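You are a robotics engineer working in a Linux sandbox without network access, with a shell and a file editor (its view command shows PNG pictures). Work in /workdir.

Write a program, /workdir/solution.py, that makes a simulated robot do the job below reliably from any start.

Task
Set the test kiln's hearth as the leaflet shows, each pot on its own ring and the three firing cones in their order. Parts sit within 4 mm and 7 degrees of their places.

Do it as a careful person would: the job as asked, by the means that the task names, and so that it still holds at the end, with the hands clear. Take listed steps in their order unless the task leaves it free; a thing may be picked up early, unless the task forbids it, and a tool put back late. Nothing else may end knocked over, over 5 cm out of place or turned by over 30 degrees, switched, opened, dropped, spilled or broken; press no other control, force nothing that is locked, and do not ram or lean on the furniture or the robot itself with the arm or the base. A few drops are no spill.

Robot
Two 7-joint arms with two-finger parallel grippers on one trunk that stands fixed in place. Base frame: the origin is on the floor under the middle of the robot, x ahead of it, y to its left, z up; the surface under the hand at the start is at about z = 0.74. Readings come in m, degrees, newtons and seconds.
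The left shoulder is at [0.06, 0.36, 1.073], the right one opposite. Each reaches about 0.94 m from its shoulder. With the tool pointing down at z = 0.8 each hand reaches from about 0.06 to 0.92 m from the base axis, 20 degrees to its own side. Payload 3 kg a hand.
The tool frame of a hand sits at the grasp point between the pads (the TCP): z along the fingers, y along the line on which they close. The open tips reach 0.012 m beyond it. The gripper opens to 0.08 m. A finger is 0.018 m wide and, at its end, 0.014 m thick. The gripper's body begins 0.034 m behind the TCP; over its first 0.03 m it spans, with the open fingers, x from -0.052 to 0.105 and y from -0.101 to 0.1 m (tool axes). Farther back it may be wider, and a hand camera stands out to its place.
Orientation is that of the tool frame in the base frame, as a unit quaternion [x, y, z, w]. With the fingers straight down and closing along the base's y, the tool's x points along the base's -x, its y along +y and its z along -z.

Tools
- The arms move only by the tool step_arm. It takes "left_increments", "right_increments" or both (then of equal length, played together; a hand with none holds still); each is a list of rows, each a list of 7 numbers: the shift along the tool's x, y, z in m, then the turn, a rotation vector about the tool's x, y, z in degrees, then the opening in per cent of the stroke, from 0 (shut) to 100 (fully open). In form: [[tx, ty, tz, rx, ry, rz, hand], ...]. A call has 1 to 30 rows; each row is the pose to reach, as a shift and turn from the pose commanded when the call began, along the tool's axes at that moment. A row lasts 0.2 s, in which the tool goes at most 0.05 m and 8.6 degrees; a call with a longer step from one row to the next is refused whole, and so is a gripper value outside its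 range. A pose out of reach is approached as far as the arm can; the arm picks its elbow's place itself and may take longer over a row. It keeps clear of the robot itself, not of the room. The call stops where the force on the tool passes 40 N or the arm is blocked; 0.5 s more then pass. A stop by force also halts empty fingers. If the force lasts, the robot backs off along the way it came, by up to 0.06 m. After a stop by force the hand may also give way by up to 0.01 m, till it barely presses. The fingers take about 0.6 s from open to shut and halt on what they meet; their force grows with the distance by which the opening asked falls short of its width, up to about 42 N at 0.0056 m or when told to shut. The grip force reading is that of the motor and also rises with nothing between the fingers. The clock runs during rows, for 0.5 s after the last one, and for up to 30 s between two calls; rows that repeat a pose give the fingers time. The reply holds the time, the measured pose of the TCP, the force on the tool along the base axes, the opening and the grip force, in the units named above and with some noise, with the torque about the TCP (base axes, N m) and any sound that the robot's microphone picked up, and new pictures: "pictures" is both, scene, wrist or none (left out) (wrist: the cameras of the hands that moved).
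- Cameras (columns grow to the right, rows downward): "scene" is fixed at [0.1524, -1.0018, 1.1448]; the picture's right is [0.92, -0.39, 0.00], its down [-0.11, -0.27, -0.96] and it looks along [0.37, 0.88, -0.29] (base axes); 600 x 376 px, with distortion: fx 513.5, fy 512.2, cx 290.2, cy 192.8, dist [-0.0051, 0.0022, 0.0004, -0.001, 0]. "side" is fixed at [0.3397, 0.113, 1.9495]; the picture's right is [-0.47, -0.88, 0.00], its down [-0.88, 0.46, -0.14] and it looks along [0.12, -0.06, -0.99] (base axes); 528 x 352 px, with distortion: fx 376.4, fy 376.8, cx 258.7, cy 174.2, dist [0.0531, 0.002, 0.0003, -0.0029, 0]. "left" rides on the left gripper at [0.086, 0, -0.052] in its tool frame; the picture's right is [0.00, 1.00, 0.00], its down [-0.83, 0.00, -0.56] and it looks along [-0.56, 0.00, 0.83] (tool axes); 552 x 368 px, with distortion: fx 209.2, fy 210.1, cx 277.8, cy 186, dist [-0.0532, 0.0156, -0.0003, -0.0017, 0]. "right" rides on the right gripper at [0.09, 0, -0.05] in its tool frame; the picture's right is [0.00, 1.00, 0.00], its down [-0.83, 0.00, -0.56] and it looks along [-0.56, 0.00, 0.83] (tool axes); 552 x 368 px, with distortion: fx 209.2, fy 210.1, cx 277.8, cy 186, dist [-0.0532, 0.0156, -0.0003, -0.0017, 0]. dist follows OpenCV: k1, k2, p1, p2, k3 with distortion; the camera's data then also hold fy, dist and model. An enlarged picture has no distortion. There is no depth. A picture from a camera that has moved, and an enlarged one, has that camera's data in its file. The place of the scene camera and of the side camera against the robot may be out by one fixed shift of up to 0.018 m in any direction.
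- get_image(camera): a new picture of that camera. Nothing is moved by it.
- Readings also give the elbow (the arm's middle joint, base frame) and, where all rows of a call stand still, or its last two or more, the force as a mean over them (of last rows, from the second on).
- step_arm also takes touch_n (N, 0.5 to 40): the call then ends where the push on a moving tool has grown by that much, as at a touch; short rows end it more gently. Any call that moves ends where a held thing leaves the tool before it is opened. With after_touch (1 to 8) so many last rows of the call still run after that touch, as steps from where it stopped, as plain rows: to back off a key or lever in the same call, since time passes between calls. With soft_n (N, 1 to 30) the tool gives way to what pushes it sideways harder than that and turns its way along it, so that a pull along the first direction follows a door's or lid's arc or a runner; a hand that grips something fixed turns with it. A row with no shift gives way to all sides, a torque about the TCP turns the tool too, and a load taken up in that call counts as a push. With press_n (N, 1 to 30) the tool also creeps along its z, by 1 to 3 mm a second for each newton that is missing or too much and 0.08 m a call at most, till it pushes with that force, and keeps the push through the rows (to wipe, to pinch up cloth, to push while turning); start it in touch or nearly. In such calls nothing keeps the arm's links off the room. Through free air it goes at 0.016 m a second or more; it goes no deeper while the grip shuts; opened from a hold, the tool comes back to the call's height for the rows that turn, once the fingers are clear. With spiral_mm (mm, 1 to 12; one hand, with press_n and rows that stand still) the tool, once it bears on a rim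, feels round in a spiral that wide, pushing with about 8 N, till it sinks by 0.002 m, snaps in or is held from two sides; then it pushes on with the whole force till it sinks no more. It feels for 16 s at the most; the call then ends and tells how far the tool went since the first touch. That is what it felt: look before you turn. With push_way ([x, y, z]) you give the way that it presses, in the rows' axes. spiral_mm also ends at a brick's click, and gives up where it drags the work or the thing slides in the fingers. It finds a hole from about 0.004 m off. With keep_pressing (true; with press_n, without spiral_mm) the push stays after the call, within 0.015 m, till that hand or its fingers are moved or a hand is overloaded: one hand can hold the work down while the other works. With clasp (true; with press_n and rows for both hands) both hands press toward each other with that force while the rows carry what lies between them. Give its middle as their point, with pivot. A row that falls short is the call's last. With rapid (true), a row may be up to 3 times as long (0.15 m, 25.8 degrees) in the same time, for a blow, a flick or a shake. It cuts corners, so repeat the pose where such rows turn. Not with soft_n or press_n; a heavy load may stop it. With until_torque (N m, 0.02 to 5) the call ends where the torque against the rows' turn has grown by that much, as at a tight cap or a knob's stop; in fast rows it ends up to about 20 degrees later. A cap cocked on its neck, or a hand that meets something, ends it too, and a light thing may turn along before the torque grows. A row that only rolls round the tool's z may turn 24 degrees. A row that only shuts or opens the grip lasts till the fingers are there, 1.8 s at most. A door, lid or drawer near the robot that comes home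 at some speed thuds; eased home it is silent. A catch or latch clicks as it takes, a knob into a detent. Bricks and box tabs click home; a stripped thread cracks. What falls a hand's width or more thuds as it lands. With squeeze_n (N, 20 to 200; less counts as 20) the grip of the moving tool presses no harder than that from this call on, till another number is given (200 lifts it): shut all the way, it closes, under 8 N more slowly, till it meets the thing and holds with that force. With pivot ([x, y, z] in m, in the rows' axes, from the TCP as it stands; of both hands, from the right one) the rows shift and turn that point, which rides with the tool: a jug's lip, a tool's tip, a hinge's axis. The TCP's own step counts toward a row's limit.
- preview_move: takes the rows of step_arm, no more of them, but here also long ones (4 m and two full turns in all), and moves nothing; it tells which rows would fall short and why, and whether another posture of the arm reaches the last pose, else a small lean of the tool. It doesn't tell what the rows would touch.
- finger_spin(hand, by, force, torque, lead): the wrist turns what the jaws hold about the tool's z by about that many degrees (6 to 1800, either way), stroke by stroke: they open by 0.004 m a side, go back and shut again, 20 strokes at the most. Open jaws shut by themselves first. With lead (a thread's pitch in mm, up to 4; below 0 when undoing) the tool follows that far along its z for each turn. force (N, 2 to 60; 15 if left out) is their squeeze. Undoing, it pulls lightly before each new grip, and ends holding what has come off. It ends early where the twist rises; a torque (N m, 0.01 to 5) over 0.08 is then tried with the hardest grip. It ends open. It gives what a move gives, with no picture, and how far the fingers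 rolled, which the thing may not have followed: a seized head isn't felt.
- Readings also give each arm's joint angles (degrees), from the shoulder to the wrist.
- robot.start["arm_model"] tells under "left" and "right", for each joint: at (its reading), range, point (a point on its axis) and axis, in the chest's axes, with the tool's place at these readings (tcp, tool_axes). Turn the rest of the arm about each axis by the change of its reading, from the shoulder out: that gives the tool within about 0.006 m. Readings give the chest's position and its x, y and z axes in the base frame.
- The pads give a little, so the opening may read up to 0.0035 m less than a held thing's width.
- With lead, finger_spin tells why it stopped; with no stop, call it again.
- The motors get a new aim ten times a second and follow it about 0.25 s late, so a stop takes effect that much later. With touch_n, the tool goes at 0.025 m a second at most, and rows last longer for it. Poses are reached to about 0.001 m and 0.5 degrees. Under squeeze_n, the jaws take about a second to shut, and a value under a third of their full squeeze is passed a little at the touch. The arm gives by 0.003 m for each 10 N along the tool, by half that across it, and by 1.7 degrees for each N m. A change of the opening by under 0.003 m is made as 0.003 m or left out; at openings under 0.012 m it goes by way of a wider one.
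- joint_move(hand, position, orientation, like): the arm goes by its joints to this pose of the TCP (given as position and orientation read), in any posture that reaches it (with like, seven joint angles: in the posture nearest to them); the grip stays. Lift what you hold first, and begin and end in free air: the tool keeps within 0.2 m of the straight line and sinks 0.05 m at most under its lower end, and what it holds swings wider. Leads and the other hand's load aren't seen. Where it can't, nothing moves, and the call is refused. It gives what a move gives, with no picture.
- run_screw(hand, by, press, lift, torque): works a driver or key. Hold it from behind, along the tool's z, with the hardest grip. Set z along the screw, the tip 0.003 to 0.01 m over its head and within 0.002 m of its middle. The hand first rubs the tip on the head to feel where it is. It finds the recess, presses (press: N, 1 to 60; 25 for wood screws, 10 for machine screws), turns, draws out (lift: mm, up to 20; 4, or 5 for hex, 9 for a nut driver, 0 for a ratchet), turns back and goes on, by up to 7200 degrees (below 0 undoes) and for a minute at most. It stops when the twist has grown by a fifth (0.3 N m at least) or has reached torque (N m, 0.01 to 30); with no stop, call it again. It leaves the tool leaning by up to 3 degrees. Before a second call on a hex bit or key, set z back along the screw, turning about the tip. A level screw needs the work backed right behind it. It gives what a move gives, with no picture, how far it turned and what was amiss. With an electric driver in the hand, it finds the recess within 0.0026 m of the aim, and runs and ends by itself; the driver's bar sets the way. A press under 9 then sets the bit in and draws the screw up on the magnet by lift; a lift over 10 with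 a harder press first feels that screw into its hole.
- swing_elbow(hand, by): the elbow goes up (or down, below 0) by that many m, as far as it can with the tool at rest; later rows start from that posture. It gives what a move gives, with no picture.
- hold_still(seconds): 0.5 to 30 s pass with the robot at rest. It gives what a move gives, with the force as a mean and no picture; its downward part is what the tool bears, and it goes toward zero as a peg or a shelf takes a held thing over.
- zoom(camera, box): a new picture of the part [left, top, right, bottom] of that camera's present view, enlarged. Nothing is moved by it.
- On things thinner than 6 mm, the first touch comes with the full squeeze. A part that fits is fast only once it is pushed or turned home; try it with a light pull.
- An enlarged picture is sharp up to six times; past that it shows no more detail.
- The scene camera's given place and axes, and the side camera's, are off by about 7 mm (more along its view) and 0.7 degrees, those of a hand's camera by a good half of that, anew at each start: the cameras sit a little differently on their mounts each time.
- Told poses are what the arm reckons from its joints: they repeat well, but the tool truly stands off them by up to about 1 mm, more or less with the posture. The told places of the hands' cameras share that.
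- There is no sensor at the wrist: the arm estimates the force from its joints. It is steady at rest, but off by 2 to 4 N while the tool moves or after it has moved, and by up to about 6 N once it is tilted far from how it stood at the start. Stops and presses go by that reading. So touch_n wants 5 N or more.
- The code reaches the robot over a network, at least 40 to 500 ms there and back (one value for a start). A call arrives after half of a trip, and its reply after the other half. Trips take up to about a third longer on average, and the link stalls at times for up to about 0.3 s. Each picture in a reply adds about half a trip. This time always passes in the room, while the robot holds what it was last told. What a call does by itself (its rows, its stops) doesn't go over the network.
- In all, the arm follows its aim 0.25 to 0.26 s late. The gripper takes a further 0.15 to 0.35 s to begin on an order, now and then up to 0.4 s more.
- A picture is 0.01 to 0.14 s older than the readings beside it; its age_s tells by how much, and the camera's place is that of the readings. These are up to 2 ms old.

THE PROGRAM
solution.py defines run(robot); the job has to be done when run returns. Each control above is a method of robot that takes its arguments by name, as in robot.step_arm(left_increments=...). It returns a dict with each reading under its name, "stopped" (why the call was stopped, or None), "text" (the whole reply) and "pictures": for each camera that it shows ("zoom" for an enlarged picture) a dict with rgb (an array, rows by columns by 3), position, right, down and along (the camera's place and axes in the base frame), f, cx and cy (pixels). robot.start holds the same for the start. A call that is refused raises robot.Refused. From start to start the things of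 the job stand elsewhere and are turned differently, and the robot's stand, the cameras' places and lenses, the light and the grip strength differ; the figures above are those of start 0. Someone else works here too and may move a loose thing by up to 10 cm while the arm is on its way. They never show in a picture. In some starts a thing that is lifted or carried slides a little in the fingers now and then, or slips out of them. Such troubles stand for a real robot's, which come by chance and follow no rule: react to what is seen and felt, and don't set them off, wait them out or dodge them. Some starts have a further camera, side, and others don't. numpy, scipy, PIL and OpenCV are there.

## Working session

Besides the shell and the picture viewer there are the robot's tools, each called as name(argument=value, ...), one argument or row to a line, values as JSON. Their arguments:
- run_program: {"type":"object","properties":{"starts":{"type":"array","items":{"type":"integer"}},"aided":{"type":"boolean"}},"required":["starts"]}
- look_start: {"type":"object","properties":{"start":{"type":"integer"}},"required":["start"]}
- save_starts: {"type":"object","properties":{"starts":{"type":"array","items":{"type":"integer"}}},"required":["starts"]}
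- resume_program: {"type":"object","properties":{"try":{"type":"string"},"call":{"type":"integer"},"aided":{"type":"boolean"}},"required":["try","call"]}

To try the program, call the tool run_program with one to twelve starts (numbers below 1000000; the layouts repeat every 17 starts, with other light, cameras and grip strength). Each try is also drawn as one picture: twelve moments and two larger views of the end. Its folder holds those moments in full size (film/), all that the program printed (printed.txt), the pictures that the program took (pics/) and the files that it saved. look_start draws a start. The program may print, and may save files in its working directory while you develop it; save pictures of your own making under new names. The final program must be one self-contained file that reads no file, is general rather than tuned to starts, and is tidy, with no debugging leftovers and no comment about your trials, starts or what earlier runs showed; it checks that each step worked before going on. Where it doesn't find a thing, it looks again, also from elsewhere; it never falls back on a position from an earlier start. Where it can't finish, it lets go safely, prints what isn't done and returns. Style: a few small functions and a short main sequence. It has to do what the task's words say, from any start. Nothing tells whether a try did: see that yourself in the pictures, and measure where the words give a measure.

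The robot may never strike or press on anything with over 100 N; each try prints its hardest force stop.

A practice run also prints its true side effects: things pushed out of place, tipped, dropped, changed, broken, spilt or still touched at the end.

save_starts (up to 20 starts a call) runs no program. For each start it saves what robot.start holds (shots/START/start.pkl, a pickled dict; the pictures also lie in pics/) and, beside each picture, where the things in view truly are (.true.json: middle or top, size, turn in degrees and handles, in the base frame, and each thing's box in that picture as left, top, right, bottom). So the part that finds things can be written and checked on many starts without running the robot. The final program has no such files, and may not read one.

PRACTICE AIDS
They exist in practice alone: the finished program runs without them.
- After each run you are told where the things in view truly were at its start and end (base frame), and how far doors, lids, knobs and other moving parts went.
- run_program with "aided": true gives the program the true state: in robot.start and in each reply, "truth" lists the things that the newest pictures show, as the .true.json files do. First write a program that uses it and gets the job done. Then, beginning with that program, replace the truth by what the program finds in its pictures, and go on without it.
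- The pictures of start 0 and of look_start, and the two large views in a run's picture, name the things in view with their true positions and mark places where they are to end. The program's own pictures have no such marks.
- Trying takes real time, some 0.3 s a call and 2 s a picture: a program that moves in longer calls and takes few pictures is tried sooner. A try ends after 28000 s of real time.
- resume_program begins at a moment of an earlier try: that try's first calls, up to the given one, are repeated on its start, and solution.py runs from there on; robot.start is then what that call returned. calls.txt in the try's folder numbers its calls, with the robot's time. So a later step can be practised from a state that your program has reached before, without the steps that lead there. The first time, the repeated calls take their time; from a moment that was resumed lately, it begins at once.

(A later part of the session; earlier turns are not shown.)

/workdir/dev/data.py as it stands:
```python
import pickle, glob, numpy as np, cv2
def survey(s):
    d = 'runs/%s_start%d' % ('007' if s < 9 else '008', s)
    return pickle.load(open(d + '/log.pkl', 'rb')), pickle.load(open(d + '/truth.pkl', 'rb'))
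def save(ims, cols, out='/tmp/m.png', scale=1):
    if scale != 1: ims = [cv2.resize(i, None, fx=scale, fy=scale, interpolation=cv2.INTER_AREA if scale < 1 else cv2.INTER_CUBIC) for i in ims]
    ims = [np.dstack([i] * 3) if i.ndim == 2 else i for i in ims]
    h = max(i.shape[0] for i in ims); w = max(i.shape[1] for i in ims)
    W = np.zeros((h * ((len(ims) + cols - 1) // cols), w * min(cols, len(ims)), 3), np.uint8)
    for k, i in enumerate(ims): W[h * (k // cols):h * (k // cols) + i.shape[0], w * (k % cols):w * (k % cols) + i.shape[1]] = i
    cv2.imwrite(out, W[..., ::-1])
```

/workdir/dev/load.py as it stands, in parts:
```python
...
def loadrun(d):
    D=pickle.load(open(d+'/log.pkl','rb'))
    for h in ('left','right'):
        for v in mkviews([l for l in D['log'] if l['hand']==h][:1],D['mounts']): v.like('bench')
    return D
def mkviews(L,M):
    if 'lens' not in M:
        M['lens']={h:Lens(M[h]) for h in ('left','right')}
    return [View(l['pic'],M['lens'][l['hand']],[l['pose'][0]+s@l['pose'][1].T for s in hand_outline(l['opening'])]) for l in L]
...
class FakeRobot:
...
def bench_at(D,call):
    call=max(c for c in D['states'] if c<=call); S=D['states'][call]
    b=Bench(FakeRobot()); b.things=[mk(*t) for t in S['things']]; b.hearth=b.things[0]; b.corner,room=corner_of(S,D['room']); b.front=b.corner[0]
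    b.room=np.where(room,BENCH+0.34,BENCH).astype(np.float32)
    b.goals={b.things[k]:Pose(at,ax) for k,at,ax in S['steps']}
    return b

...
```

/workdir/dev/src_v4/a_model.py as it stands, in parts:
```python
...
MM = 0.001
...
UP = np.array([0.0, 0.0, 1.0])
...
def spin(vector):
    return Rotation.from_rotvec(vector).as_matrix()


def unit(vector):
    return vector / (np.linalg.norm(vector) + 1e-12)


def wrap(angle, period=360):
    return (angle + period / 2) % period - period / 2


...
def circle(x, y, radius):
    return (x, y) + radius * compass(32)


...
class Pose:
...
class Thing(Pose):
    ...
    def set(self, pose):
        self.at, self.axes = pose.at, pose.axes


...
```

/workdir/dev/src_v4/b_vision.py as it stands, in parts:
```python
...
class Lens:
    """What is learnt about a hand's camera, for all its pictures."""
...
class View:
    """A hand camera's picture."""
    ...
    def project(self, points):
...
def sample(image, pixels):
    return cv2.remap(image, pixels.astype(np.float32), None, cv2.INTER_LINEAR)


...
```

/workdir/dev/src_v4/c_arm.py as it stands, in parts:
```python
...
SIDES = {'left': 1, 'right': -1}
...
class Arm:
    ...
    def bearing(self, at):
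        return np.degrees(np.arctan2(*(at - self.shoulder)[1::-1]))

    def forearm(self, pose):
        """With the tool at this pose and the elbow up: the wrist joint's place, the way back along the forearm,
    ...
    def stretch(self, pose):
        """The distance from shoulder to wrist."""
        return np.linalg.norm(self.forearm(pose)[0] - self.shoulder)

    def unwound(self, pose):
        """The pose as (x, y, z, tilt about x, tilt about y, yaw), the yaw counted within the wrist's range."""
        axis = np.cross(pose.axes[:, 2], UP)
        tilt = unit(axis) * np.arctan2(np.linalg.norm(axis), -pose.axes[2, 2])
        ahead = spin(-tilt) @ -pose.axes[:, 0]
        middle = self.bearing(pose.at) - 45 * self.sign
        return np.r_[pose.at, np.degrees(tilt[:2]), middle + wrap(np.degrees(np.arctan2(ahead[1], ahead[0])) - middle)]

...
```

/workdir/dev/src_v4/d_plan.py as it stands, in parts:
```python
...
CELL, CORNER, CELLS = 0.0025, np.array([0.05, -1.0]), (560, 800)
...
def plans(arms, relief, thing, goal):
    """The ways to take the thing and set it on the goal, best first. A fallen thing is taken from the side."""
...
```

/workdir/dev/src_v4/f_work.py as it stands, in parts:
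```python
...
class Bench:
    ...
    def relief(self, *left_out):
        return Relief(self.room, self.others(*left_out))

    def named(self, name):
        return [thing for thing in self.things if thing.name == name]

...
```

```bash
cd /workdir; awk '$1>=405 && $1<=430' runs/033_start213/trace.txt | cut -c1-200; awk '$1>=408 && $1<=428' runs/033_start213/joints.txt; sed -n 414,419p runs/033_start213/calls.txt; ls runs/033_start213/film; cat dev/t12.py | head -40
```

```text
405   shut 0.0469 43.8 [-0.2, -0.6, 2.0]
409   fit jar held share 0.80 moved [0.2, -1.0, -0.4] tilt 0.8 dyaw 0.0 z 0.9557 ('err', [-0.5, -1.9, -0.3], 0, '')
410   settle 1 [-0.2, -0.0, -0.9]
414   fit jar  share 0.99 moved [0.2, 0.3, 0.0] tilt 0.0 dyaw 0.0 z 0.9440 ('err', [-0.0, -2.2, 0.0], 0, '')
414 bring lid [ 0.843 -0.203  0.74 ] -> [-22.0, 50.0, 235.0]
416 take right cost 5.0 tips 14 pick [ 8. -2. 77.] place 75.0
417    STOP stopped in row 17 (right hand): the force on the tool passed its limit at 86 N (the readin [0.8485, -0.1998, 0.9315] [-7.2, 0.5, 1.6] 0.0347
417   !! Blocked the right arm was stopped in row 17 (right hand): the force on the tool passed its limit at 86 N (the readings are from after the stop); the commanded pose is now the measured one
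418    OFF right [2.9, -2.3, 7.2] 0.8 at [ 0.45 -0.42  1.08] stretch 0.374 [-4.7, -26.6, -3.9, 143.0, -2.1, 64.3, -7.2]
419 take right cost 5.0 tips 14 pick [ 8. -2. 77.] place 75.0
423   fit lid  share 1.00 moved [-0.2, -0.3, 0.0] tilt 0.0 dyaw 0.0 z 0.7400 ('err', [-0.5, -1.2, 0.0], 0, '')
426   shut 0.0133 44.4 [0.9, 1.3, 0.7]
430   fit jar  share 0.95 moved [-0.1, 0.1, 0.0] tilt 0.0 dyaw 0.0 z 0.9440 ('err', [-0.1, -2.1, 0.0], 0, '')
408 right [0.6122, 0.0473, 0.9809] [22, 27, 15, 98, -2, 50, -38] [0.2489, -0.2601, 1.3199] [0.3, 0.9, -0.3] 0.0469
410 right [0.6123, 0.0486, 0.9713] [22, 27, 15, 98, -2, 49, -39] [0.252, -0.259, 1.3169] [1.4, 1.0, 0.5] 0.0469
411 right [0.6124, 0.0488, 0.9704] [22, 27, 15, 98, -2, 49, -39] [0.252, -0.259, 1.3169] [1.3, 1.2, 1.4] 0.0469
412 right [0.6124, 0.0488, 0.9704] [22, 27, 15, 98, -2, 49, -39] [0.252, -0.259, 1.3169] [1.3, 1.2, 2.0] 0.0588
413 right [0.6128, 0.0486, 1.0152] [22, 24, 16, 96, -1, 54, -39] [0.2408, -0.2642, 1.328] [-0.4, -1.0, 1.1] 0.0588
415 right [0.4498, -0.4193, 1.0811] [-5, -28, -3, 145, -2, 63, -7] [-0.013, -0.3581, 1.3912] [0.3, -0.9, 0.9] 0.0588
417 right [0.8485, -0.1998, 0.9315] [6, 53, 7, 60, 1, 59, -67] [0.36, -0.317, 1.196] [-7.2, 0.5, 1.6] 0.0347
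418 right [0.453, -0.4223, 1.0871] [-5, -27, -4, 143, -2, 64, -7] [-0.008, -0.36, 1.392] [1.3, 0.5, 0.9] 0.0347
420 right [0.8425, -0.2018, 0.8992] [6, 58, 7, 54, 2, 64, -68] [0.3691, -0.3161, 1.1691] [-0.9, 0.9, 1.0] 0.0347
422 right [0.8423, -0.2036, 0.7994] [6, 68, 7, 52, 2, 57, -69] [0.3801, -0.3151, 1.1172] [-1.6, -0.5, 0.9] 0.0347
424 right [0.8425, -0.2039, 0.783] [6, 70, 7, 50, 1, 58, -69] [0.3819, -0.3139, 1.103] [-1.5, 0.5, 0.1] 0.0347
425 right [0.8419, -0.2033, 0.7675] [7, 72, 7, 50, 1, 56, -69] [0.382, -0.313, 1.0951] [0.9, 1.3, 0.6] 0.0347
426 right [0.842, -0.2033, 0.7676] [7, 72, 7, 50, 1, 56, -69] [0.382, -0.313, 1.0951] [0.9, 1.3, 0.7] 0.0133
428 right [0.8426, -0.2037, 1.0246] [6, 56, 8, 41, 1, 80, -67] [0.3641, -0.3151, 1.1841] [-0.6, 0.4, -0.1] 0.0133
414 768.8 s zoom
415 772.7 s step_arm
416 773.1 s preview_move
417 777.5 s step_arm
418 781.3 s step_arm
419 781.7 s preview_move
00_0s.png
01_27s.png
02_67s.png
03_122s.png
04_178s.png
05_224s.png
06_311s.png
07_386s.png
08_533s.png
09_659s.png
10_857s.png
11_936s.png
from fake import *
L={k:small(d) for k,d in layouts().items()}
def plot(b,t,extra=None,size=0.22,px=330):
    im=np.full((px,px,3),200,np.uint8); c=t.middle[:2]
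    f=lambda P:(px/2-(P[:,:2]-c)[:,::-1]*px/2/size).round().astype(np.int32)
    g=c+(px/2-np.dstack(np.indices((px,px))))*size/(px/2)
    ij=np.clip(np.rint((g-CORNER)/CELL),0,np.array(CELLS)-1).astype(int)
    im[b.room[ij[...,0],ij[...,1]]>0.9]=(90,90,90); im[g[...,0]<b.front]=(255,255,255)
    for o in sorted(b.things,key=lambda o:o.points[:,2].max()):
        h=cv2.convexHull(f(o.points))
        if o.shelf: cv2.polylines(im,[h],True,(255,0,0),1)
        else: cv2.fillConvexPoly(im,h,(0,0,255) if o is t else (120,160,190) if o.shape.flat else (60,120,60)); cv2.polylines(im,[h],True,(0,0,0),1)
    if extra is not None:
        for p in f(extra): cv2.circle(im,tuple(p),1,(255,0,255),-1)
    return im
def case(s):
    k,i,at,ax=pickle.load(open('/tmp/fail_%s.pkl'%s,'rb')); b=bench_at(L[k],0); parts=list(b.goals); t=parts[i]
    for e in parts[:i]: e.set(b.goals[e])
    t.set(Pose(at,ax)); return b,t
if __name__=='__main__':
    ims=[]
    for s in sys.argv[1:]:
        b,t=case(s); im=plot(b,t); cv2.putText(im,s+' '+t.name,(4,14),0,0.45,(0,0,0),1); cv2.rectangle(im,(0,0),(329,329),(0,0,0)); ims.append(im)
    while len(ims)%5: ims.append(ims[0]*0)
    cv2.imwrite('/tmp/m.png',np.vstack([np.hstack(ims[i:i+5]) for i in range(0,len(ims),5)]))
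```

View /workdir/runs/033_start213/film.png

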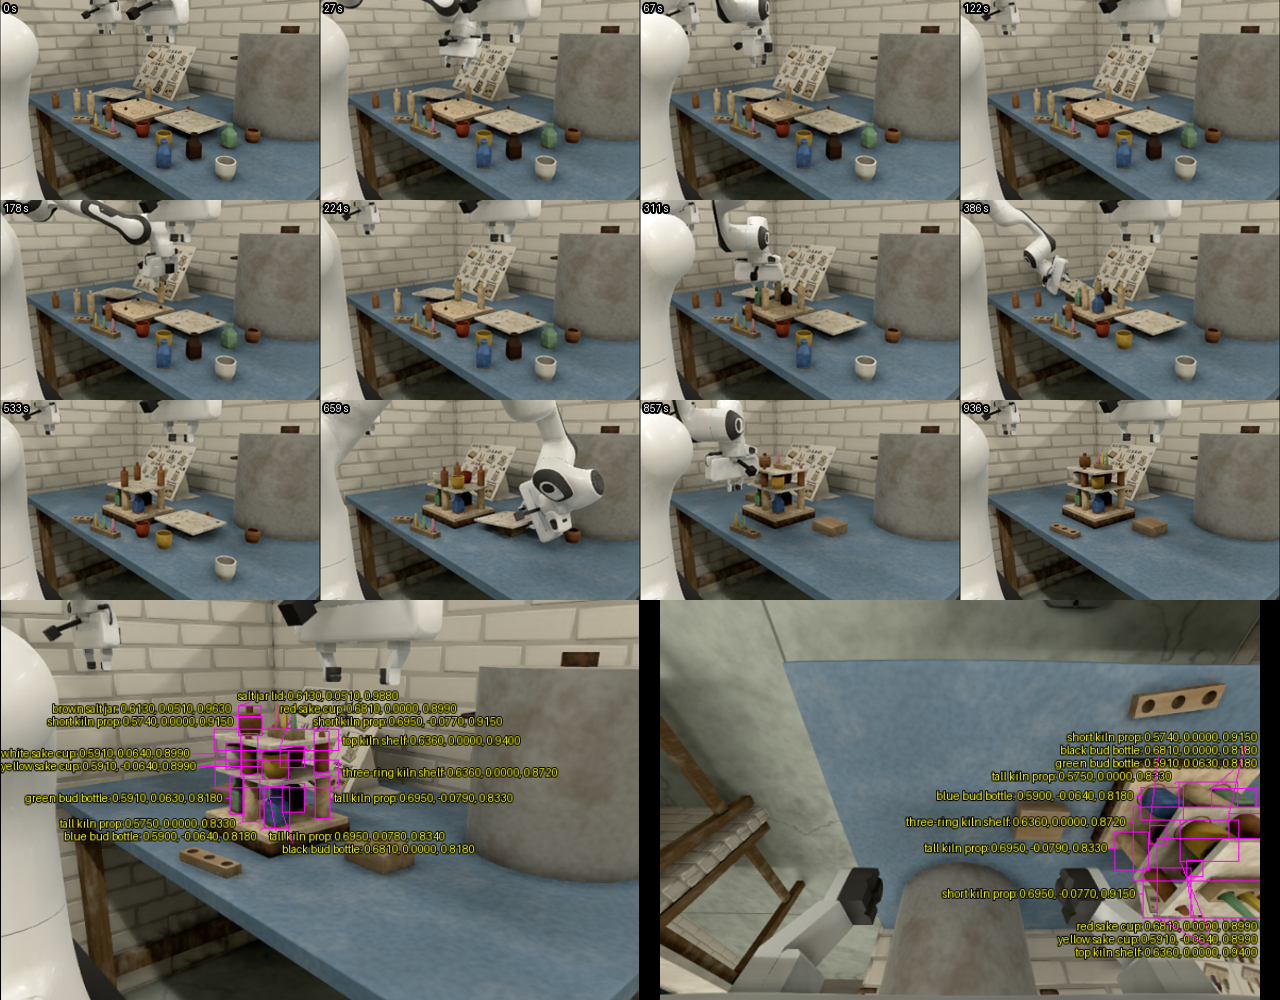

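```bash
cd /workdir; cat > /tmp/k.py <<'EOF'
import sys; sys.path.insert(0,'/workdir/dev')
from load import *
D=loadrun('runs/033_start213'); b=bench_at(D,414)
L=[l for l in D['log'] if 'dist' in l['pic'] and l['hand']=='right']
print([l['call'] for l in L])
tall=(b.room>0.9).astype(np.uint8); edge=np.argwhere(tall-cv2.erode(tall,np.ones((3,3))))
P=CORNER+CELL*edge; P=P[(P[:,0]<1.3)&(P[:,1]<0.1)&(P[:,1]>-0.7)]
ims=[]
for l in [x for x in L if x['call']<40][:4]+[x for x in L if 415<x['call']<425]:
    v=mkviews([l],D['mounts'])[0]; im=cv2.resize(l['pic']['rgb'],None,fx=1.5,fy=1.5)
    for z,c in ((0.74,(255,255,0)),(0.98,(0,255,255))):
        for u in v.project(np.c_[P,np.full(len(P),z)])*1.5:
            if abs(u).max()<3000: cv2.circle(im,(int(u[0]),int(u[1])),0,c,-1)
    ims.append(im[::-1,::-1])
save(ims,2)
print(P[np.argmin(np.linalg.norm(P-(0.94,-0.22),axis=1))], P[:,0].min())
EOF
OMP_NUM_THREADS=1 python3 /tmp/k.py
```

```text
[27, 29, 31, 33, 52, 127, 146, 165, 226, 282, 302, 322, 347, 382, 400, 421, 440, 461, 481]
[ 0.945 -0.275] 0.8250000000000001
```

View /tmp/m.png

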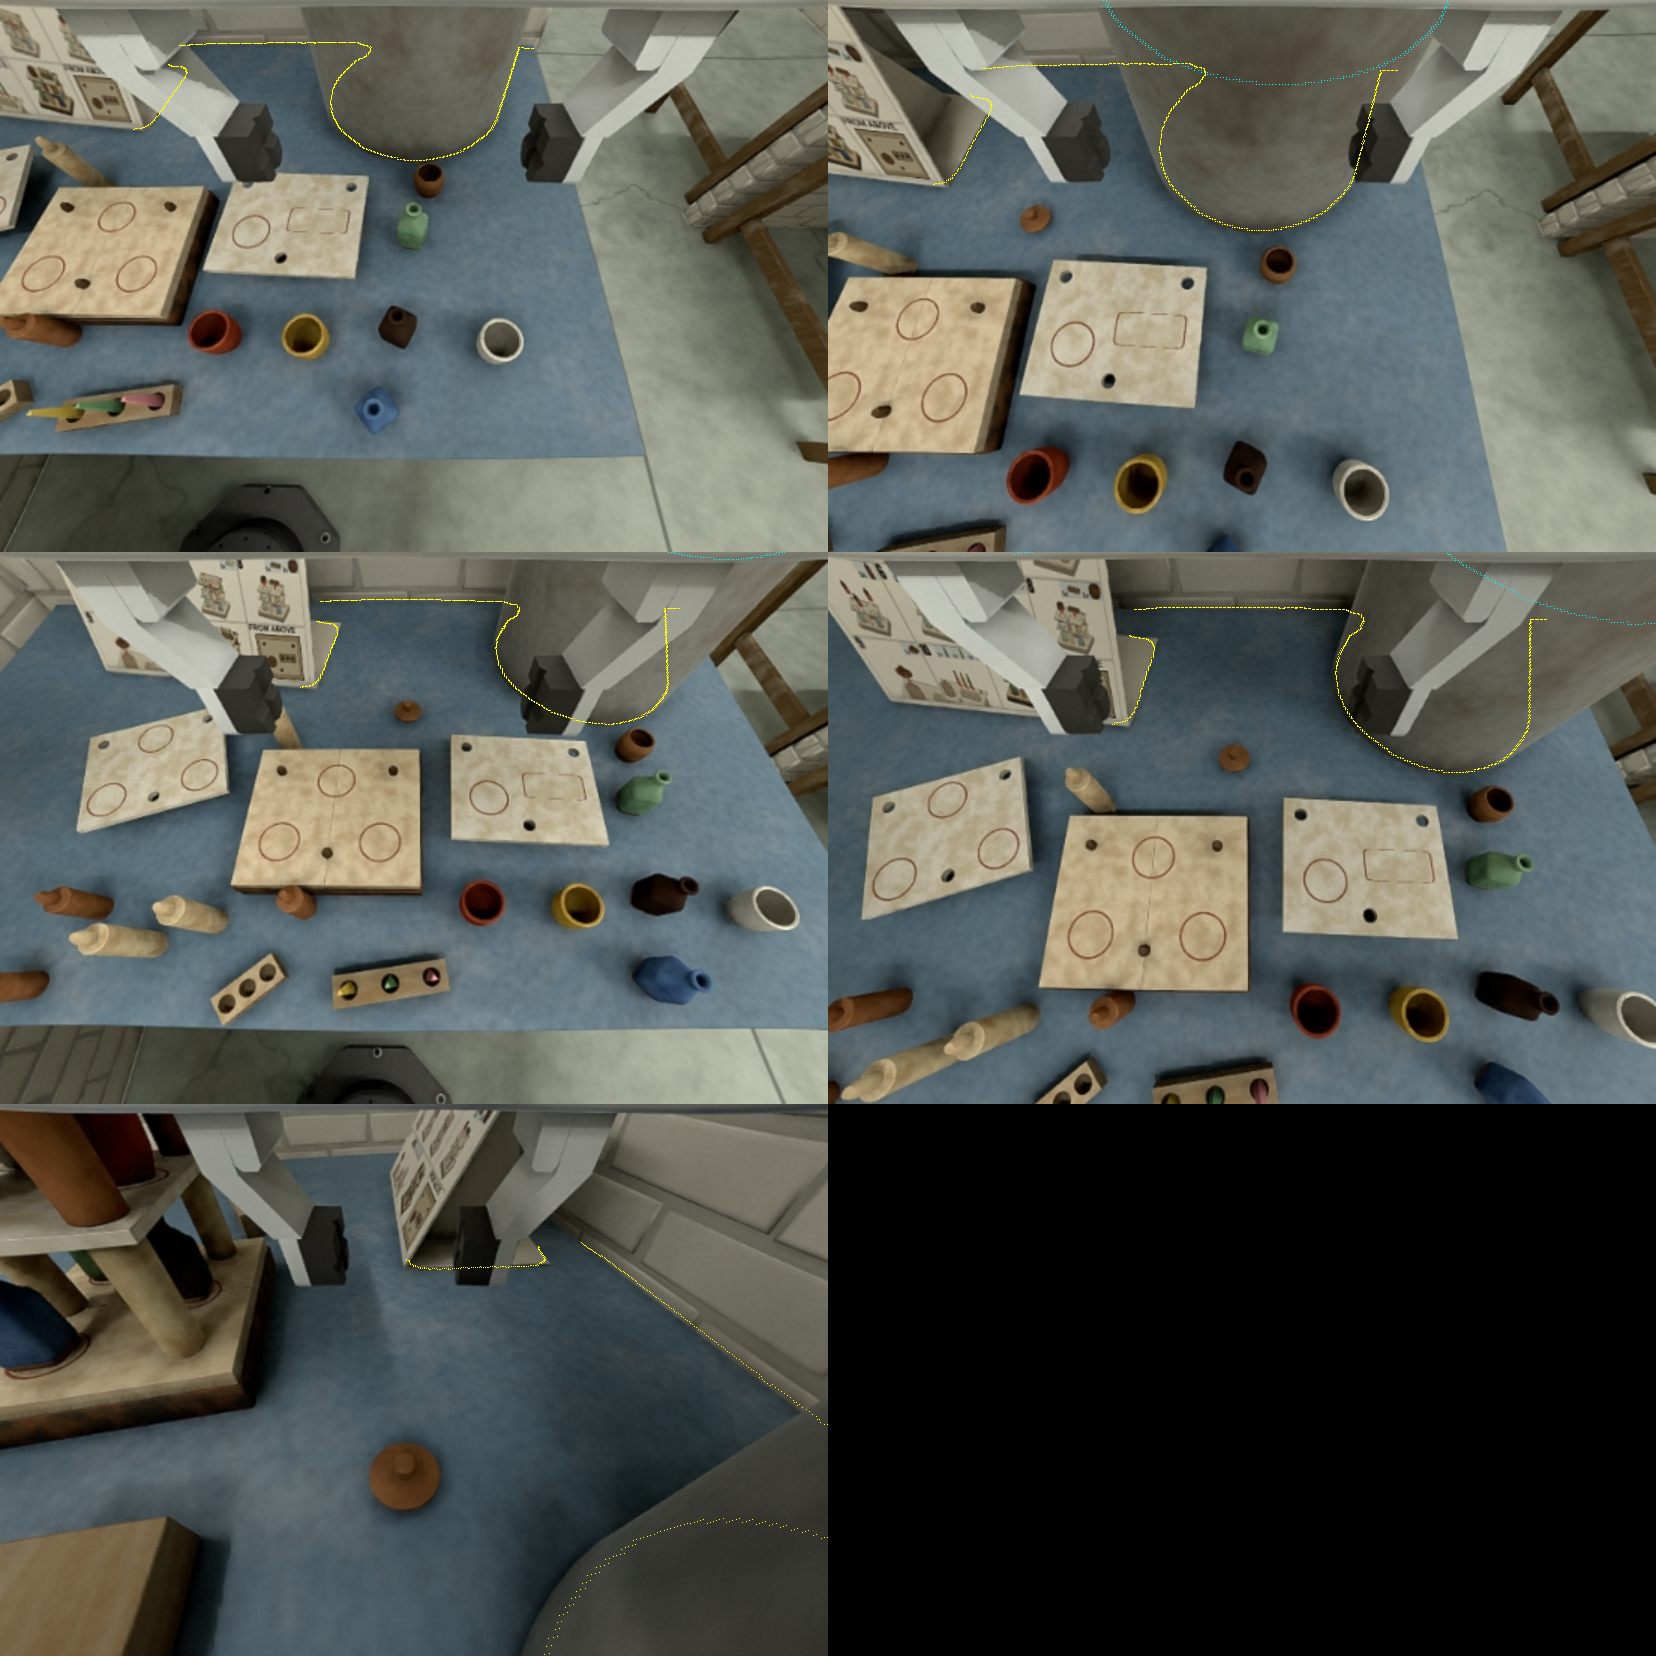

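```bash
cd /workdir; ls shots | tr '\n' ' '; ls shots/0/pics; python3 -c "
from PIL import Image
import glob
m=Image.new('RGB',(600*3,376*4))
for k,s in enumerate([9,0,1,2,3,4,5,6,7,8,10,11]):
    f=glob.glob(f'shots/{s}/pics/*scene.png')[0]; m.paste(Image.open(f).convert('RGB').resize((600,376)),(600*(k%3),376*(k//3)))
m.save('/tmp/m.png')
"
```

```text
0 1 10 1003 11 12 13 14 15 16 17 2 20 3 34 4 4242 5 51 6 7 8 9 000_left.json
000_left.png
000_left.true.json
000_right.json
000_right.png
000_right.true.json
000_scene.json
000_scene.png
000_scene.true.json
000_side.json
000_side.png
000_side.true.json
```

View /tmp/m.png

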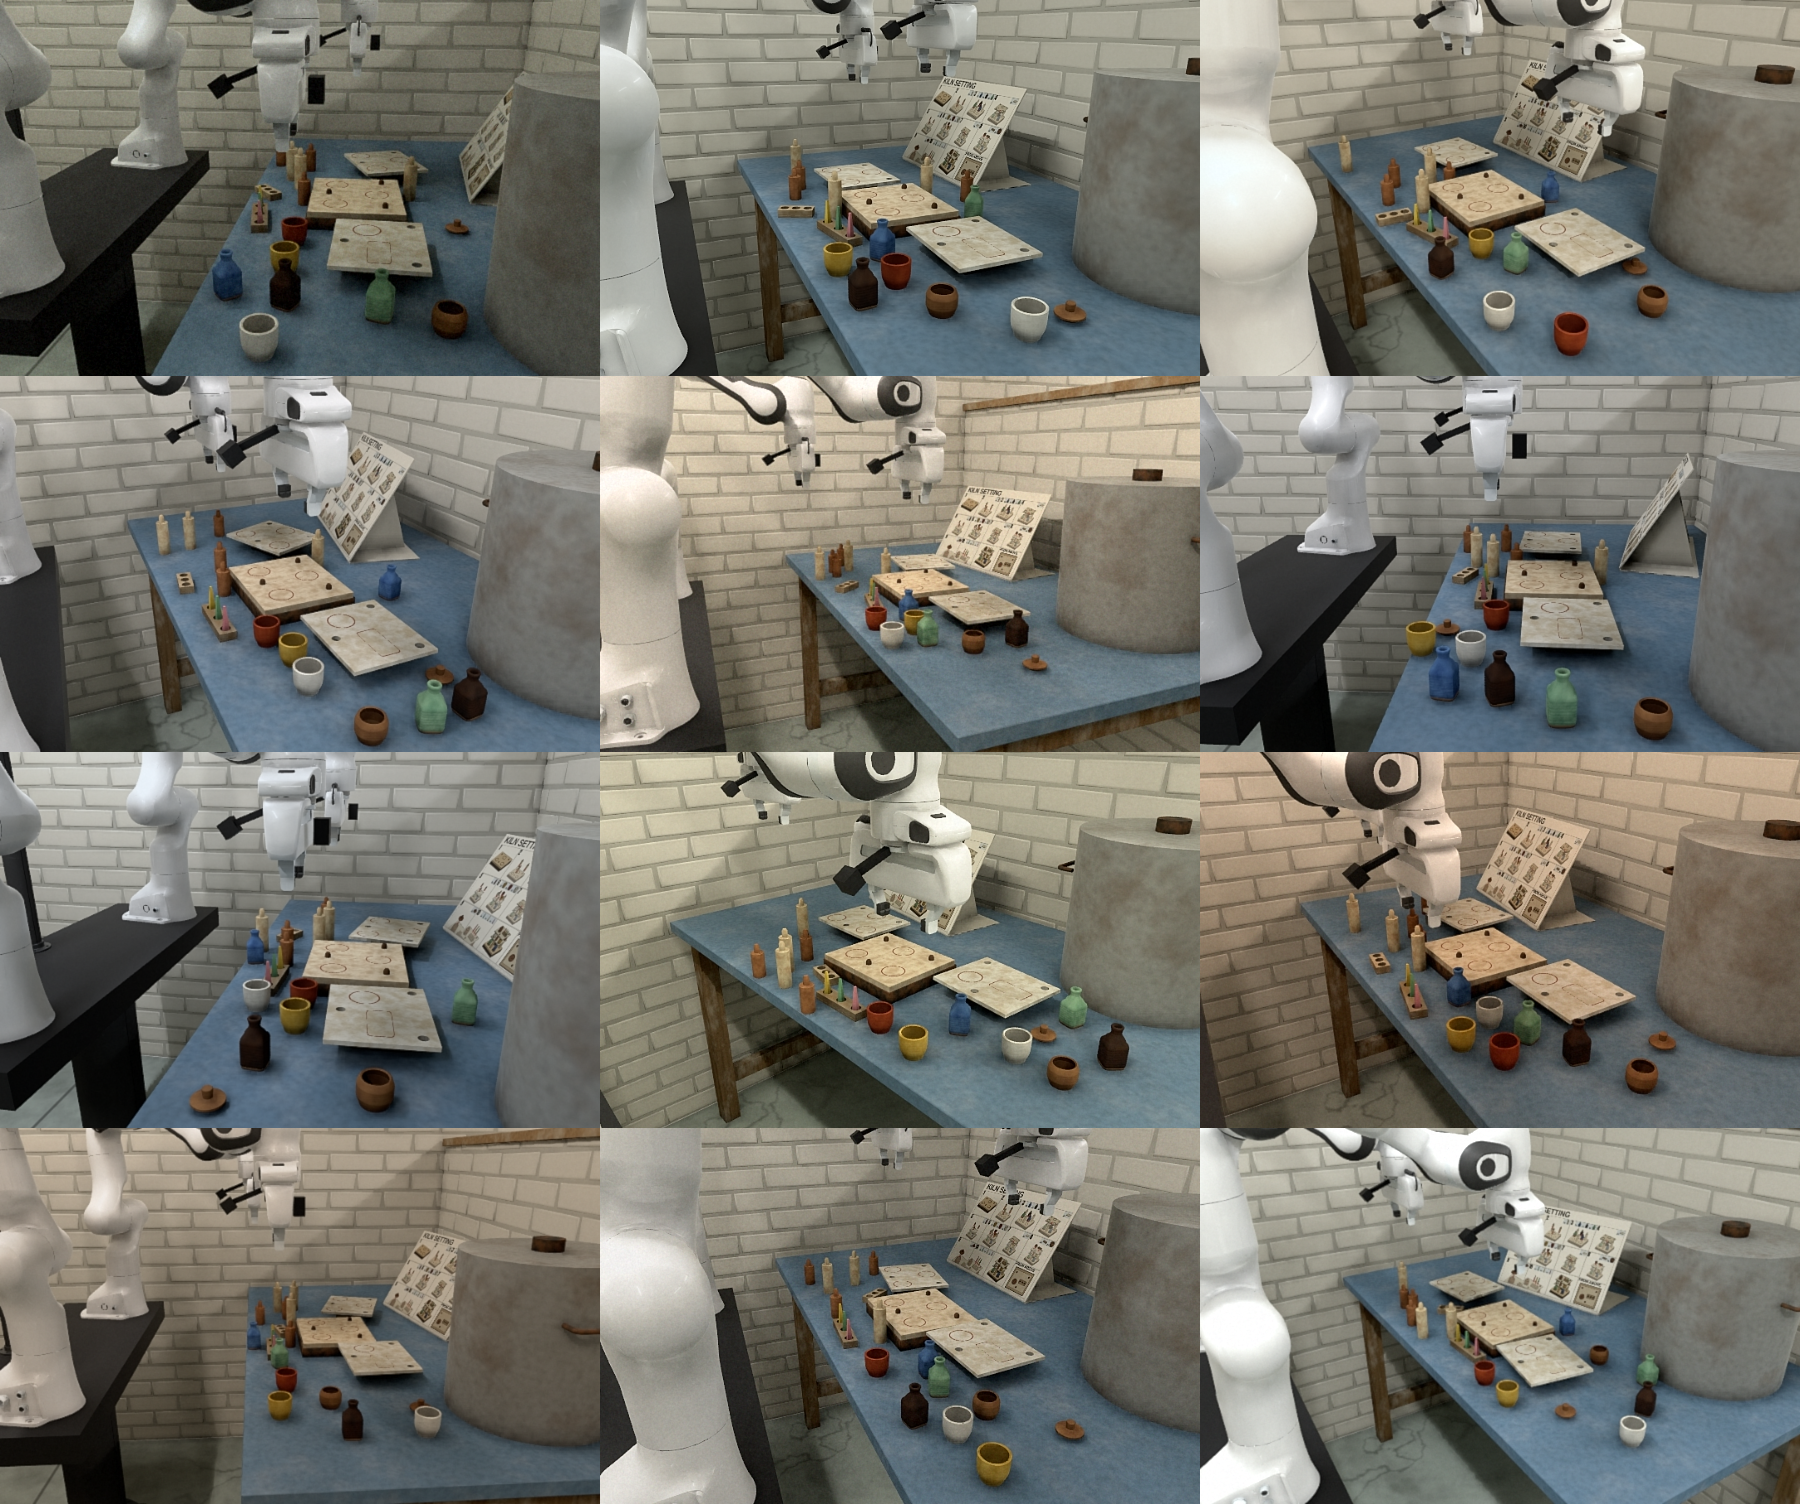

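```bash
cd /workdir; ls shots/*/pics/000_side.png | tr '\n' ' '; cat > /tmp/k.py <<'EOF'
import sys; sys.path.insert(0,'/workdir/dev')
from load import *
ims=[]
for s in sorted(int(d.split('/')[1]) for d in glob.glob('shots/*/pics/000_side.png'))[:6]:
    S=pickle.load(open('shots/%d/start.pkl'%s,'rb')); v=View(S['pictures']['side'],Lens(),[])
    xs=np.arange(0.7,1.35,0.001); ys=np.arange(-0.8,-0.1,0.001)
    g=np.stack(np.meshgrid(xs,ys,indexing='ij'),-1); P=np.dstack([g,np.full(g.shape[:2],0.97)])
    im=sample(v.picture['rgb'],v.project(P))[::-1,::-1].copy()
    cv2.putText(im,str(s),(4,16),0,0.6,(255,255,0),1); ims.append(im)
save(ims,3)
EOF
OMP_NUM_THREADS=1 python3 /tmp/k.py
```

```text
shots/0/pics/000_side.png shots/1/pics/000_side.png shots/10/pics/000_side.png shots/1003/pics/000_side.png shots/11/pics/000_side.png shots/12/pics/000_side.png shots/13/pics/000_side.png shots/14/pics/000_side.png shots/15/pics/000_side.png shots/16/pics/000_side.png shots/17/pics/000_side.png shots/2/pics/000_side.png shots/20/pics/000_side.png shots/3/pics/000_side.png shots/34/pics/000_side.png shots/4/pics/000_side.png shots/4242/pics/000_side.png shots/5/pics/000_side.png shots/51/pics/000_side.png shots/6/pics/000_side.png shots/7/pics/000_side.png shots/8/pics/000_side.png shots/9/pics/000_side.png 
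```

View /tmp/m.png

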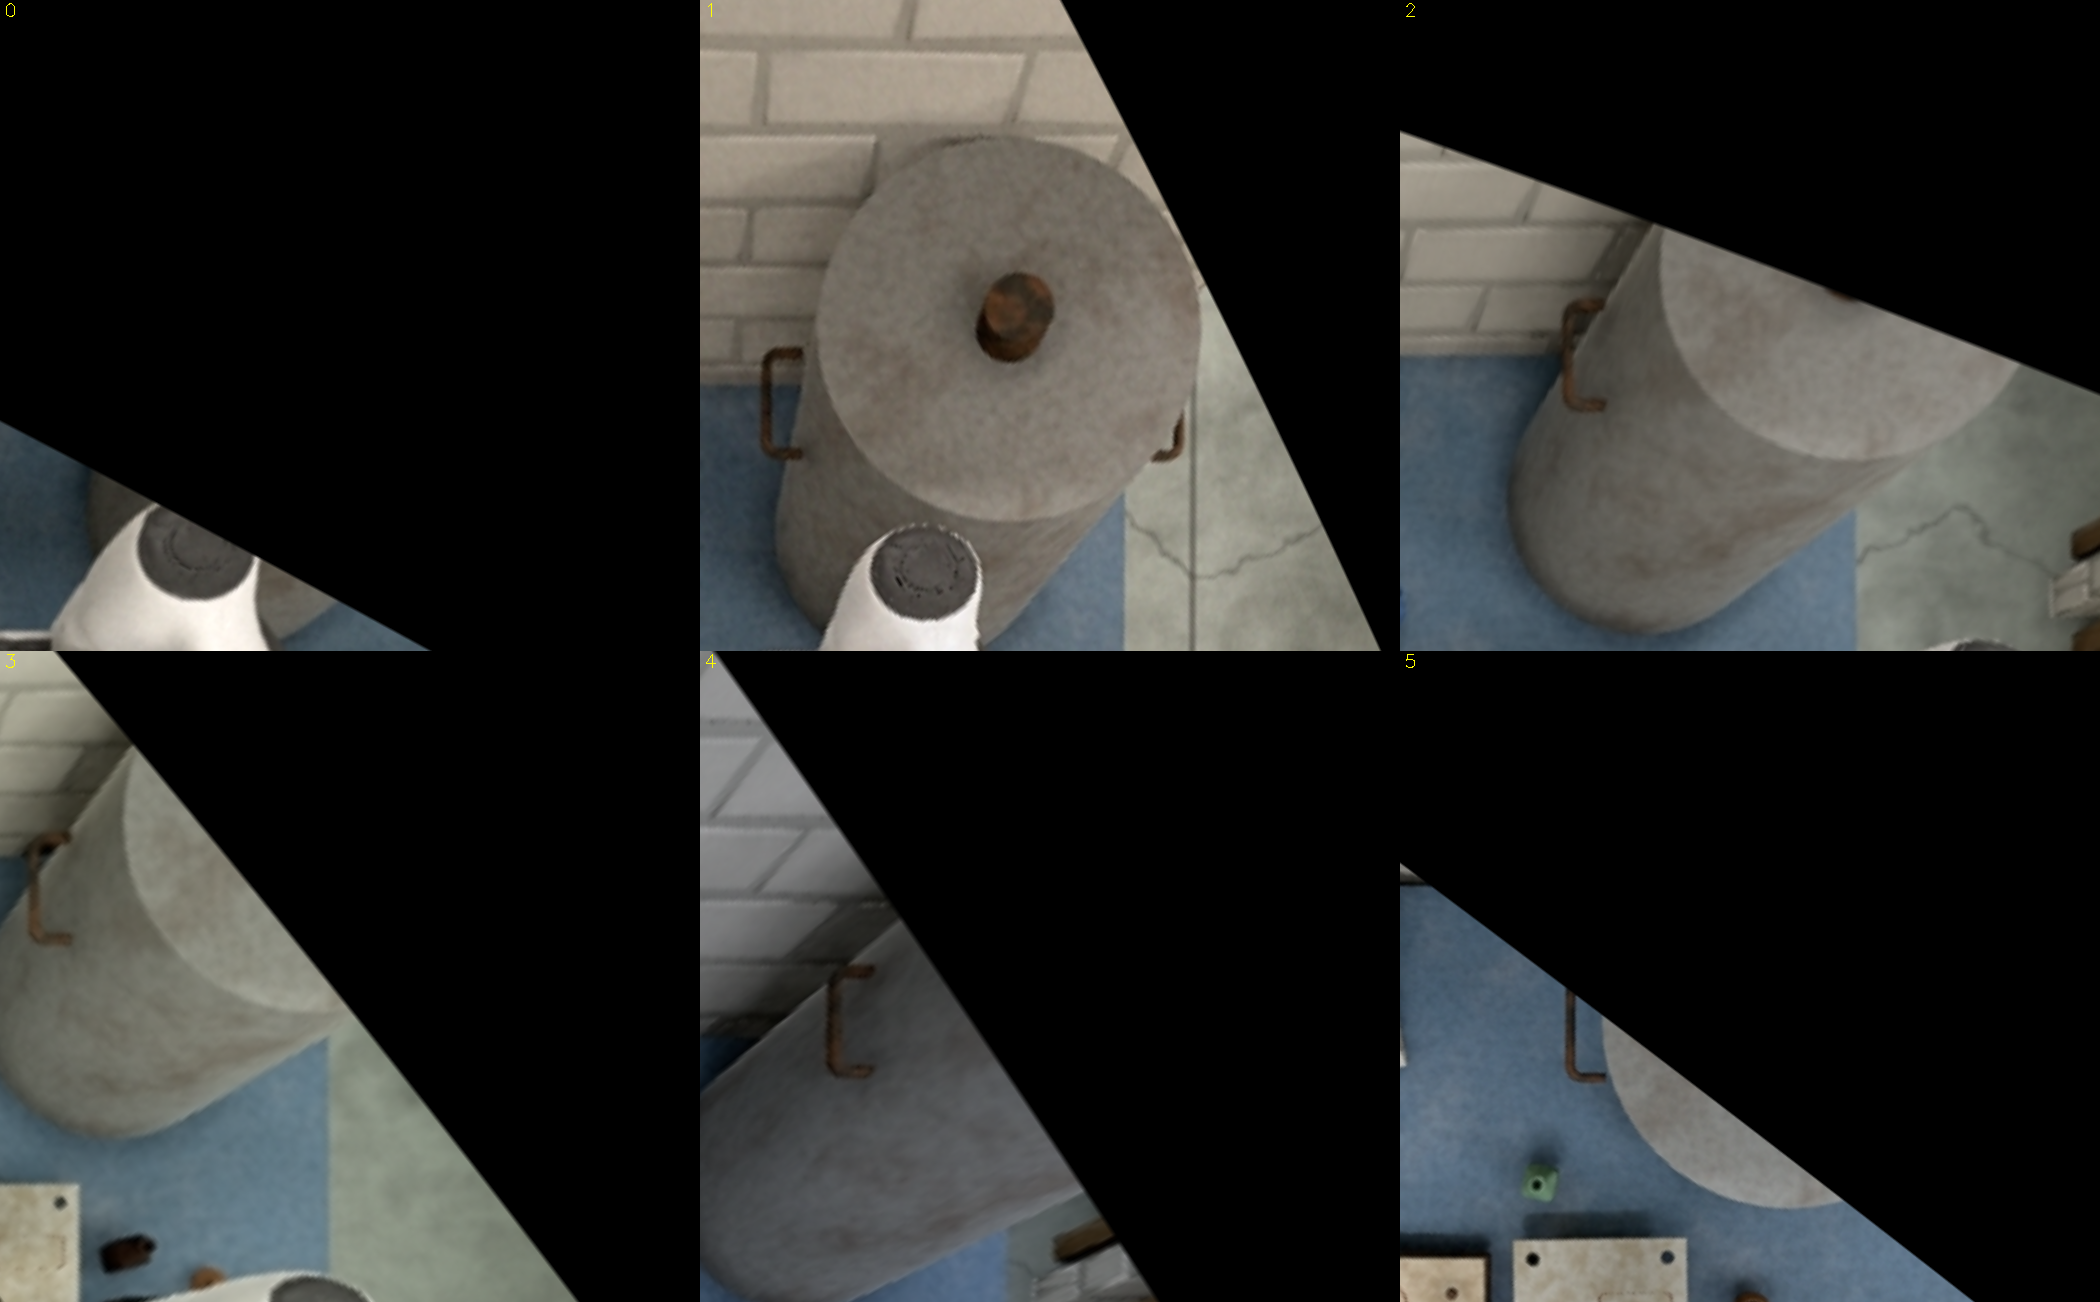

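```bash
cd /workdir; cat > dev/t17.py <<'EOF'
from load import *
import re
R=FakeRobot(); arms={s:Arm(R,s) for s in SIDES}; M=R.start['arm_model']
print(M['right']['range'], M['left']['range'])
def fk(side,q):
    m=M[side]; P=Pose(np.array(m['tcp'],float),np.array(m['tool_axes'],float).T)
    for k in range(6,-1,-1):
        p=np.array(m['point'][k]); Rm=spin(np.array(m['axis'][k])*np.radians(q[k]-m['at'][k]))
        P=Pose(p-Rm@p,Rm)@P
    return P+np.array(R.start['chest position'])
rows=[]
for f in glob.glob('runs/0[23]*/joints.txt'):
    for l in open(f):
        m=re.match(r'\d+ (\w+) (\[.*?\]) (\[.*?\]) (\[.*?\])',l)
        rows.append((m[1],tuple(eval(m[3]))))
rows=list(set(rows)); print(len(rows))
out=[]
for side,q in rows:
    a=arms[side]; P=fk(side,q); w=a.unwound(P)
    wrist,back,aside=a.forearm(P); inward=unit(wrist-(P.at-0.207*P.axes[:,2]))
    ang=np.degrees(np.arctan2(inward@P.axes[:,1],inward@P.axes[:,0]))
    old=w[5]-a.bearing(P.at)
    out.append((a.sign,q[6],ang,old,np.linalg.norm(w[3:5]),q[4],q[5],q[2],P.at[2],a.stretch(P)))
out=np.array(out); np.save('/tmp/q7.npy',out)
for s in (1,-1):
    o=out[out[:,0]==s]
    print(s,'q7 range',o[:,1].min(),o[:,1].max(),'q6',o[:,6].min(),o[:,6].max(),'q5',o[:,5].min(),o[:,5].max())
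    for name,k in (('new',2),('old',3)):
        for sg in (1,-1):
            e=wrap(o[:,1]-sg*o[:,k])
            if e.std()<40:
                for lo,hi in ((0,3),(3,20),(20,45),(45,100)):
                    m=(o[:,4]>=lo)&(o[:,4]<hi); print('  ',name,sg,(lo,hi),m.sum(),np.percentile(e[m],[0.5,5,50,95,99.5]).round())
EOF
OMP_NUM_THREADS=1 python3 dev/t17.py
```

```text
[[-164.0, 164.0], [-99.0, 99.0], [-164.0, 164.0], [6.0, 174.0], [-164.0, 164.0], [-33.0, 179.0], [-209.0, 119.0]] [[-164.0, 164.0], [-99.0, 99.0], [-164.0, 164.0], [6.0, 174.0], [-164.0, 164.0], [-33.0, 179.0], [-209.0, 119.0]]
10959
1 q7 range -201.0 118.0 q6 -15.0 118.0 q5 -103.0 89.0
   new 1 (0, 3) 2544 [-22.  -9.   3.  12.  20.]
   new 1 (3, 20) 878 [-14.  -2.   4.  14.  20.]
   new 1 (20, 45) 255 [-14.  -8.  -2.  11.  24.]
   new 1 (45, 100) 644 [-26.  -3.   0.   6.   8.]
   old 1 (0, 3) 2544 [-22.  -8.   3.  12.  20.]
   old 1 (3, 20) 878 [-26. -13.   3.  21.  56.]
   old 1 (20, 45) 255 [-72. -65. -17.  42.  56.]
   old 1 (45, 100) 644 [-119.  -90.  -65.  -31.  -13.]
-1 q7 range -209.0 119.0 q6 -33.0 99.0 q5 -145.0 156.0
   new -1 (0, 3) 3322 [-23.  -8.   3.  12.  22.]
   new -1 (3, 20) 2009 [-15.  -5.   3.  15.  22.]
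   new -1 (20, 45) 686 [-25.  -9.   5.  24.  90.]
   new -1 (45, 100) 621 [-4. -2.  2. 10. 13.]
   old -1 (0, 3) 3322 [-23.  -8.   3.  11.  22.]
   old -1 (3, 20) 2009 [-41. -19.   1.  24.  53.]
   old -1 (20, 45) 686 [-76. -37.  10.  58.  76.]
   old -1 (45, 100) 621 [-91. -86. -55. -30. 146.]
```

```bash
cd /workdir; cat > /tmp/k.py <<'EOF'
import sys; sys.path.insert(0,'/workdir/dev')
from load import *
def q7(a,P):
    wrist,back,aside=a.forearm(P); inward=unit(wrist-(P.at-0.207*P.axes[:,2]))
    return -45+wrap(a.sign*np.degrees(np.arctan2(inward@P.axes[:,1],inward@P.axes[:,0]))+45)
import re
for run,calls in (('033_start210',(88,145)),('033_start108',(178,)),('033_start113',(258,)),('033_start204',(141,)),('033_start211',(325,))):
    D=pickle.load(open('runs/'+run+'/log.pkl','rb')); T=open('runs/'+run+'/trace.txt').read().splitlines()
    for c in calls:
        c=max(k for k in D['states'] if k<=c); b=bench_at(D,c)
        line=[l for l in T if l.startswith('%d bring'%c)][-1]; m=re.match(r'\d+ bring (.*?) \[(.*?)\] -> (.*)',line); print(run,line)
        for l in T:
            if 'preview' in l and c<=int(l.split()[0])<=c+5: print('     ',l[:130])
        t=min(b.named(m[1]),key=lambda t:np.linalg.norm(t.at-np.array(m[2].split(),float)))
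        gat=b.hearth.at+MM*np.array(eval(m[3])); g=b.goals[t] if np.linalg.norm(b.goals[t].at-gat)<0.005 else Pose(gat)
        for p in plans(b.arms,b.relief(t),t,g)[:4]:
            print('  ',p.arm.side,'%.1f'%p.cost,[(np.round(p.arm.unwound(e)[3:]).tolist(),'old %d'%(p.arm.sign*(p.arm.unwound(e)[5]-p.arm.bearing(e.at))),'new %d'%q7(p.arm,e),'up %d'%q7(p.arm,e+0.08*UP)) for e in (t@p.pick,g@p.place)])
EOF
OMP_NUM_THREADS=1 python3 /tmp/k.py
```

```text
033_start210 88 bring cone holder [0.655 0.05  0.74 ] -> [-160.2, 262.0, -0.0]
      89    preview: left hand would fall short: row 3, 4, 5, 6 (row 3: joint 7 at its end (1 is at the shoulder); short by 0.028 m and 
033_start210 145 bring short prop [0.685 0.193 0.74 ] -> [-67.4, 242.0, -0.0]
      146    preview: left hand would fall short: row 3, 4, 5, 6 (row 3: joint 7 at its end (1 is at the shoulder); short by 0.013 m and
      147    preview: left hand would fall short: row 3, 4, 5, 6 (row 3: joint 7 at its end (1 is at the shoulder); short by 0.012 m and
   left 1.3 [([0.0, -0.0, -195.0], 'old -180', 'new -180', 'up -180'), ([0.0, -0.0, -60.0], 'old -49', 'new -49', 'up -49')]
   left 2.4 [([2.0, 8.0, -195.0], 'old -180', 'new -180', 'up -180'), ([-4.0, 7.0, -150.0], 'old -139', 'new -144', 'up -144')]
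   left 2.9 [([12.0, -0.0, -90.0], 'old -74', 'new -62', 'up -64'), ([10.0, 6.0, -60.0], 'old -49', 'new -41', 'up -42')]
   left 3.0 [([24.0, -0.0, -90.0], 'old -74', 'new -52', 'up -55'), ([21.0, 12.0, -60.0], 'old -49', 'new -37', 'up -38')]
033_start108 177 bring black bottle [ 0.824 -0.521  0.74 ] -> [46.0, 0.1, 40.0]
      179    preview: right hand would fall short: row 7, 8, 9 (row 7: joint 7 at its end (1 is at the shoulder); short by 0.058 m and 4
      180    preview: right hand would fall short: row 6, 7, 8 (row 6: joint 7 at its end (1 is at the shoulder); short by 0.07 m and 51
   right 6.6 [([-24.0, -27.0, 138.0], 'old -149', 'new -103', 'up -112'), ([0.0, -36.0, 180.0], 'old -154', 'new -127', 'up -132')]
   right 6.8 [([-16.0, -18.0, 138.0], 'old -149', 'new -129', 'up -133'), ([0.0, -24.0, 180.0], 'old -154', 'new -143', 'up -145')]
   right 9.6 [([-30.0, -20.0, 123.0], 'old -134', 'new -91', 'up -98'), ([-9.0, -35.0, 165.0], 'old -139', 'new -110', 'up -115')]
   right 9.6 [([-24.0, -27.0, 138.0], 'old -149', 'new -103', 'up -112'), ([0.0, -36.0, 180.0], 'old -154', 'new -127', 'up -132')]
033_start113 257 bring short prop [0.577 0.214 0.74 ] -> [60.0, 78.0, 136.0]
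      259    preview: left hand would fall short: row 5, 6, 7 (row 5: joint 7 at its end (1 is at the shoulder); short by 0.035 m and 56
   left 2.5 [([10.0, 6.0, -60.0], 'old -44', 'new -33', 'up -35'), ([0.0, -12.0, -180.0], 'old -155', 'new -151', 'up -152')]
   right 2.6 [([24.0, -0.0, 90.0], 'old -42', 'new -66', 'up -62'), ([21.0, -12.0, 60.0], 'old -32', 'new -44', 'up -41')]
   right 2.9 [([16.0, -0.0, 90.0], 'old -42', 'new -55', 'up -53'), ([8.0, -14.0, 30.0], 'old -2', 'new -2', 'up -2')]
   left 3.0 [([15.0, -4.0, 75.0], 'old 90', 'new 116', 'up 111'), ([-14.0, -8.0, -60.0], 'old -35', 'new -43', 'up -41')]
033_start204 138 bring green bottle [ 0.748 -0.074  0.74 ] -> [-43.9, 64.1, 40.0]
      142    preview: right hand would fall short: row 3, 4, 5, 6 (row 3: joint 7 at its end (1 is at the shoulder); short by 0.04 m and
   right 0.8 [([0.0, -0.0, 181.0], 'old -158', 'new -158', 'up -158'), ([0.0, -0.0, 45.0], 'old -3', 'new -3', 'up -3')]
   right 1.7 [([0.0, -0.0, 166.0], 'old -143', 'new -143', 'up -143'), ([0.0, -0.0, 30.0], 'old 11', 'new 11', 'up 11')]
   right 2.1 [([-3.0, -12.0, 166.0], 'old -143', 'new -134', 'up -136'), ([-10.0, -6.0, 120.0], 'old -78', 'new -66', 'up -68')]
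   right 2.6 [([0.0, -12.0, 181.0], 'old -158', 'new -152', 'up -153'), ([-8.0, 8.0, 45.0], 'old -3', 'new -2', 'up -3')]
033_start211 316 bring red cup [ 0.576 -0.289  0.74 ] -> [46.0, 0.0, 136.0]
   right 6.8 [([18.0, 31.0, -30.0], 'old 37', 'new 21', 'up 23'), ([0.0, -36.0, 180.0], 'old -150', 'new -122', 'up -128')]
   right 7.2 [([14.0, -8.0, 60.0], 'old -52', 'new -88', 'up -77'), ([14.0, -8.0, 60.0], 'old -30', 'new -36', 'up -35')]
   right 7.3 [([-21.0, 12.0, 60.0], 'old -52', 'new -32', 'up -35'), ([0.0, -24.0, 180.0], 'old -150', 'new -138', 'up -140')]
   right 8.2 [([14.0, -8.0, 60.0], 'old -52', 'new -87', 'up -77'), ([14.0, -8.0, 60.0], 'old -30', 'new -36', 'up -34')]
```

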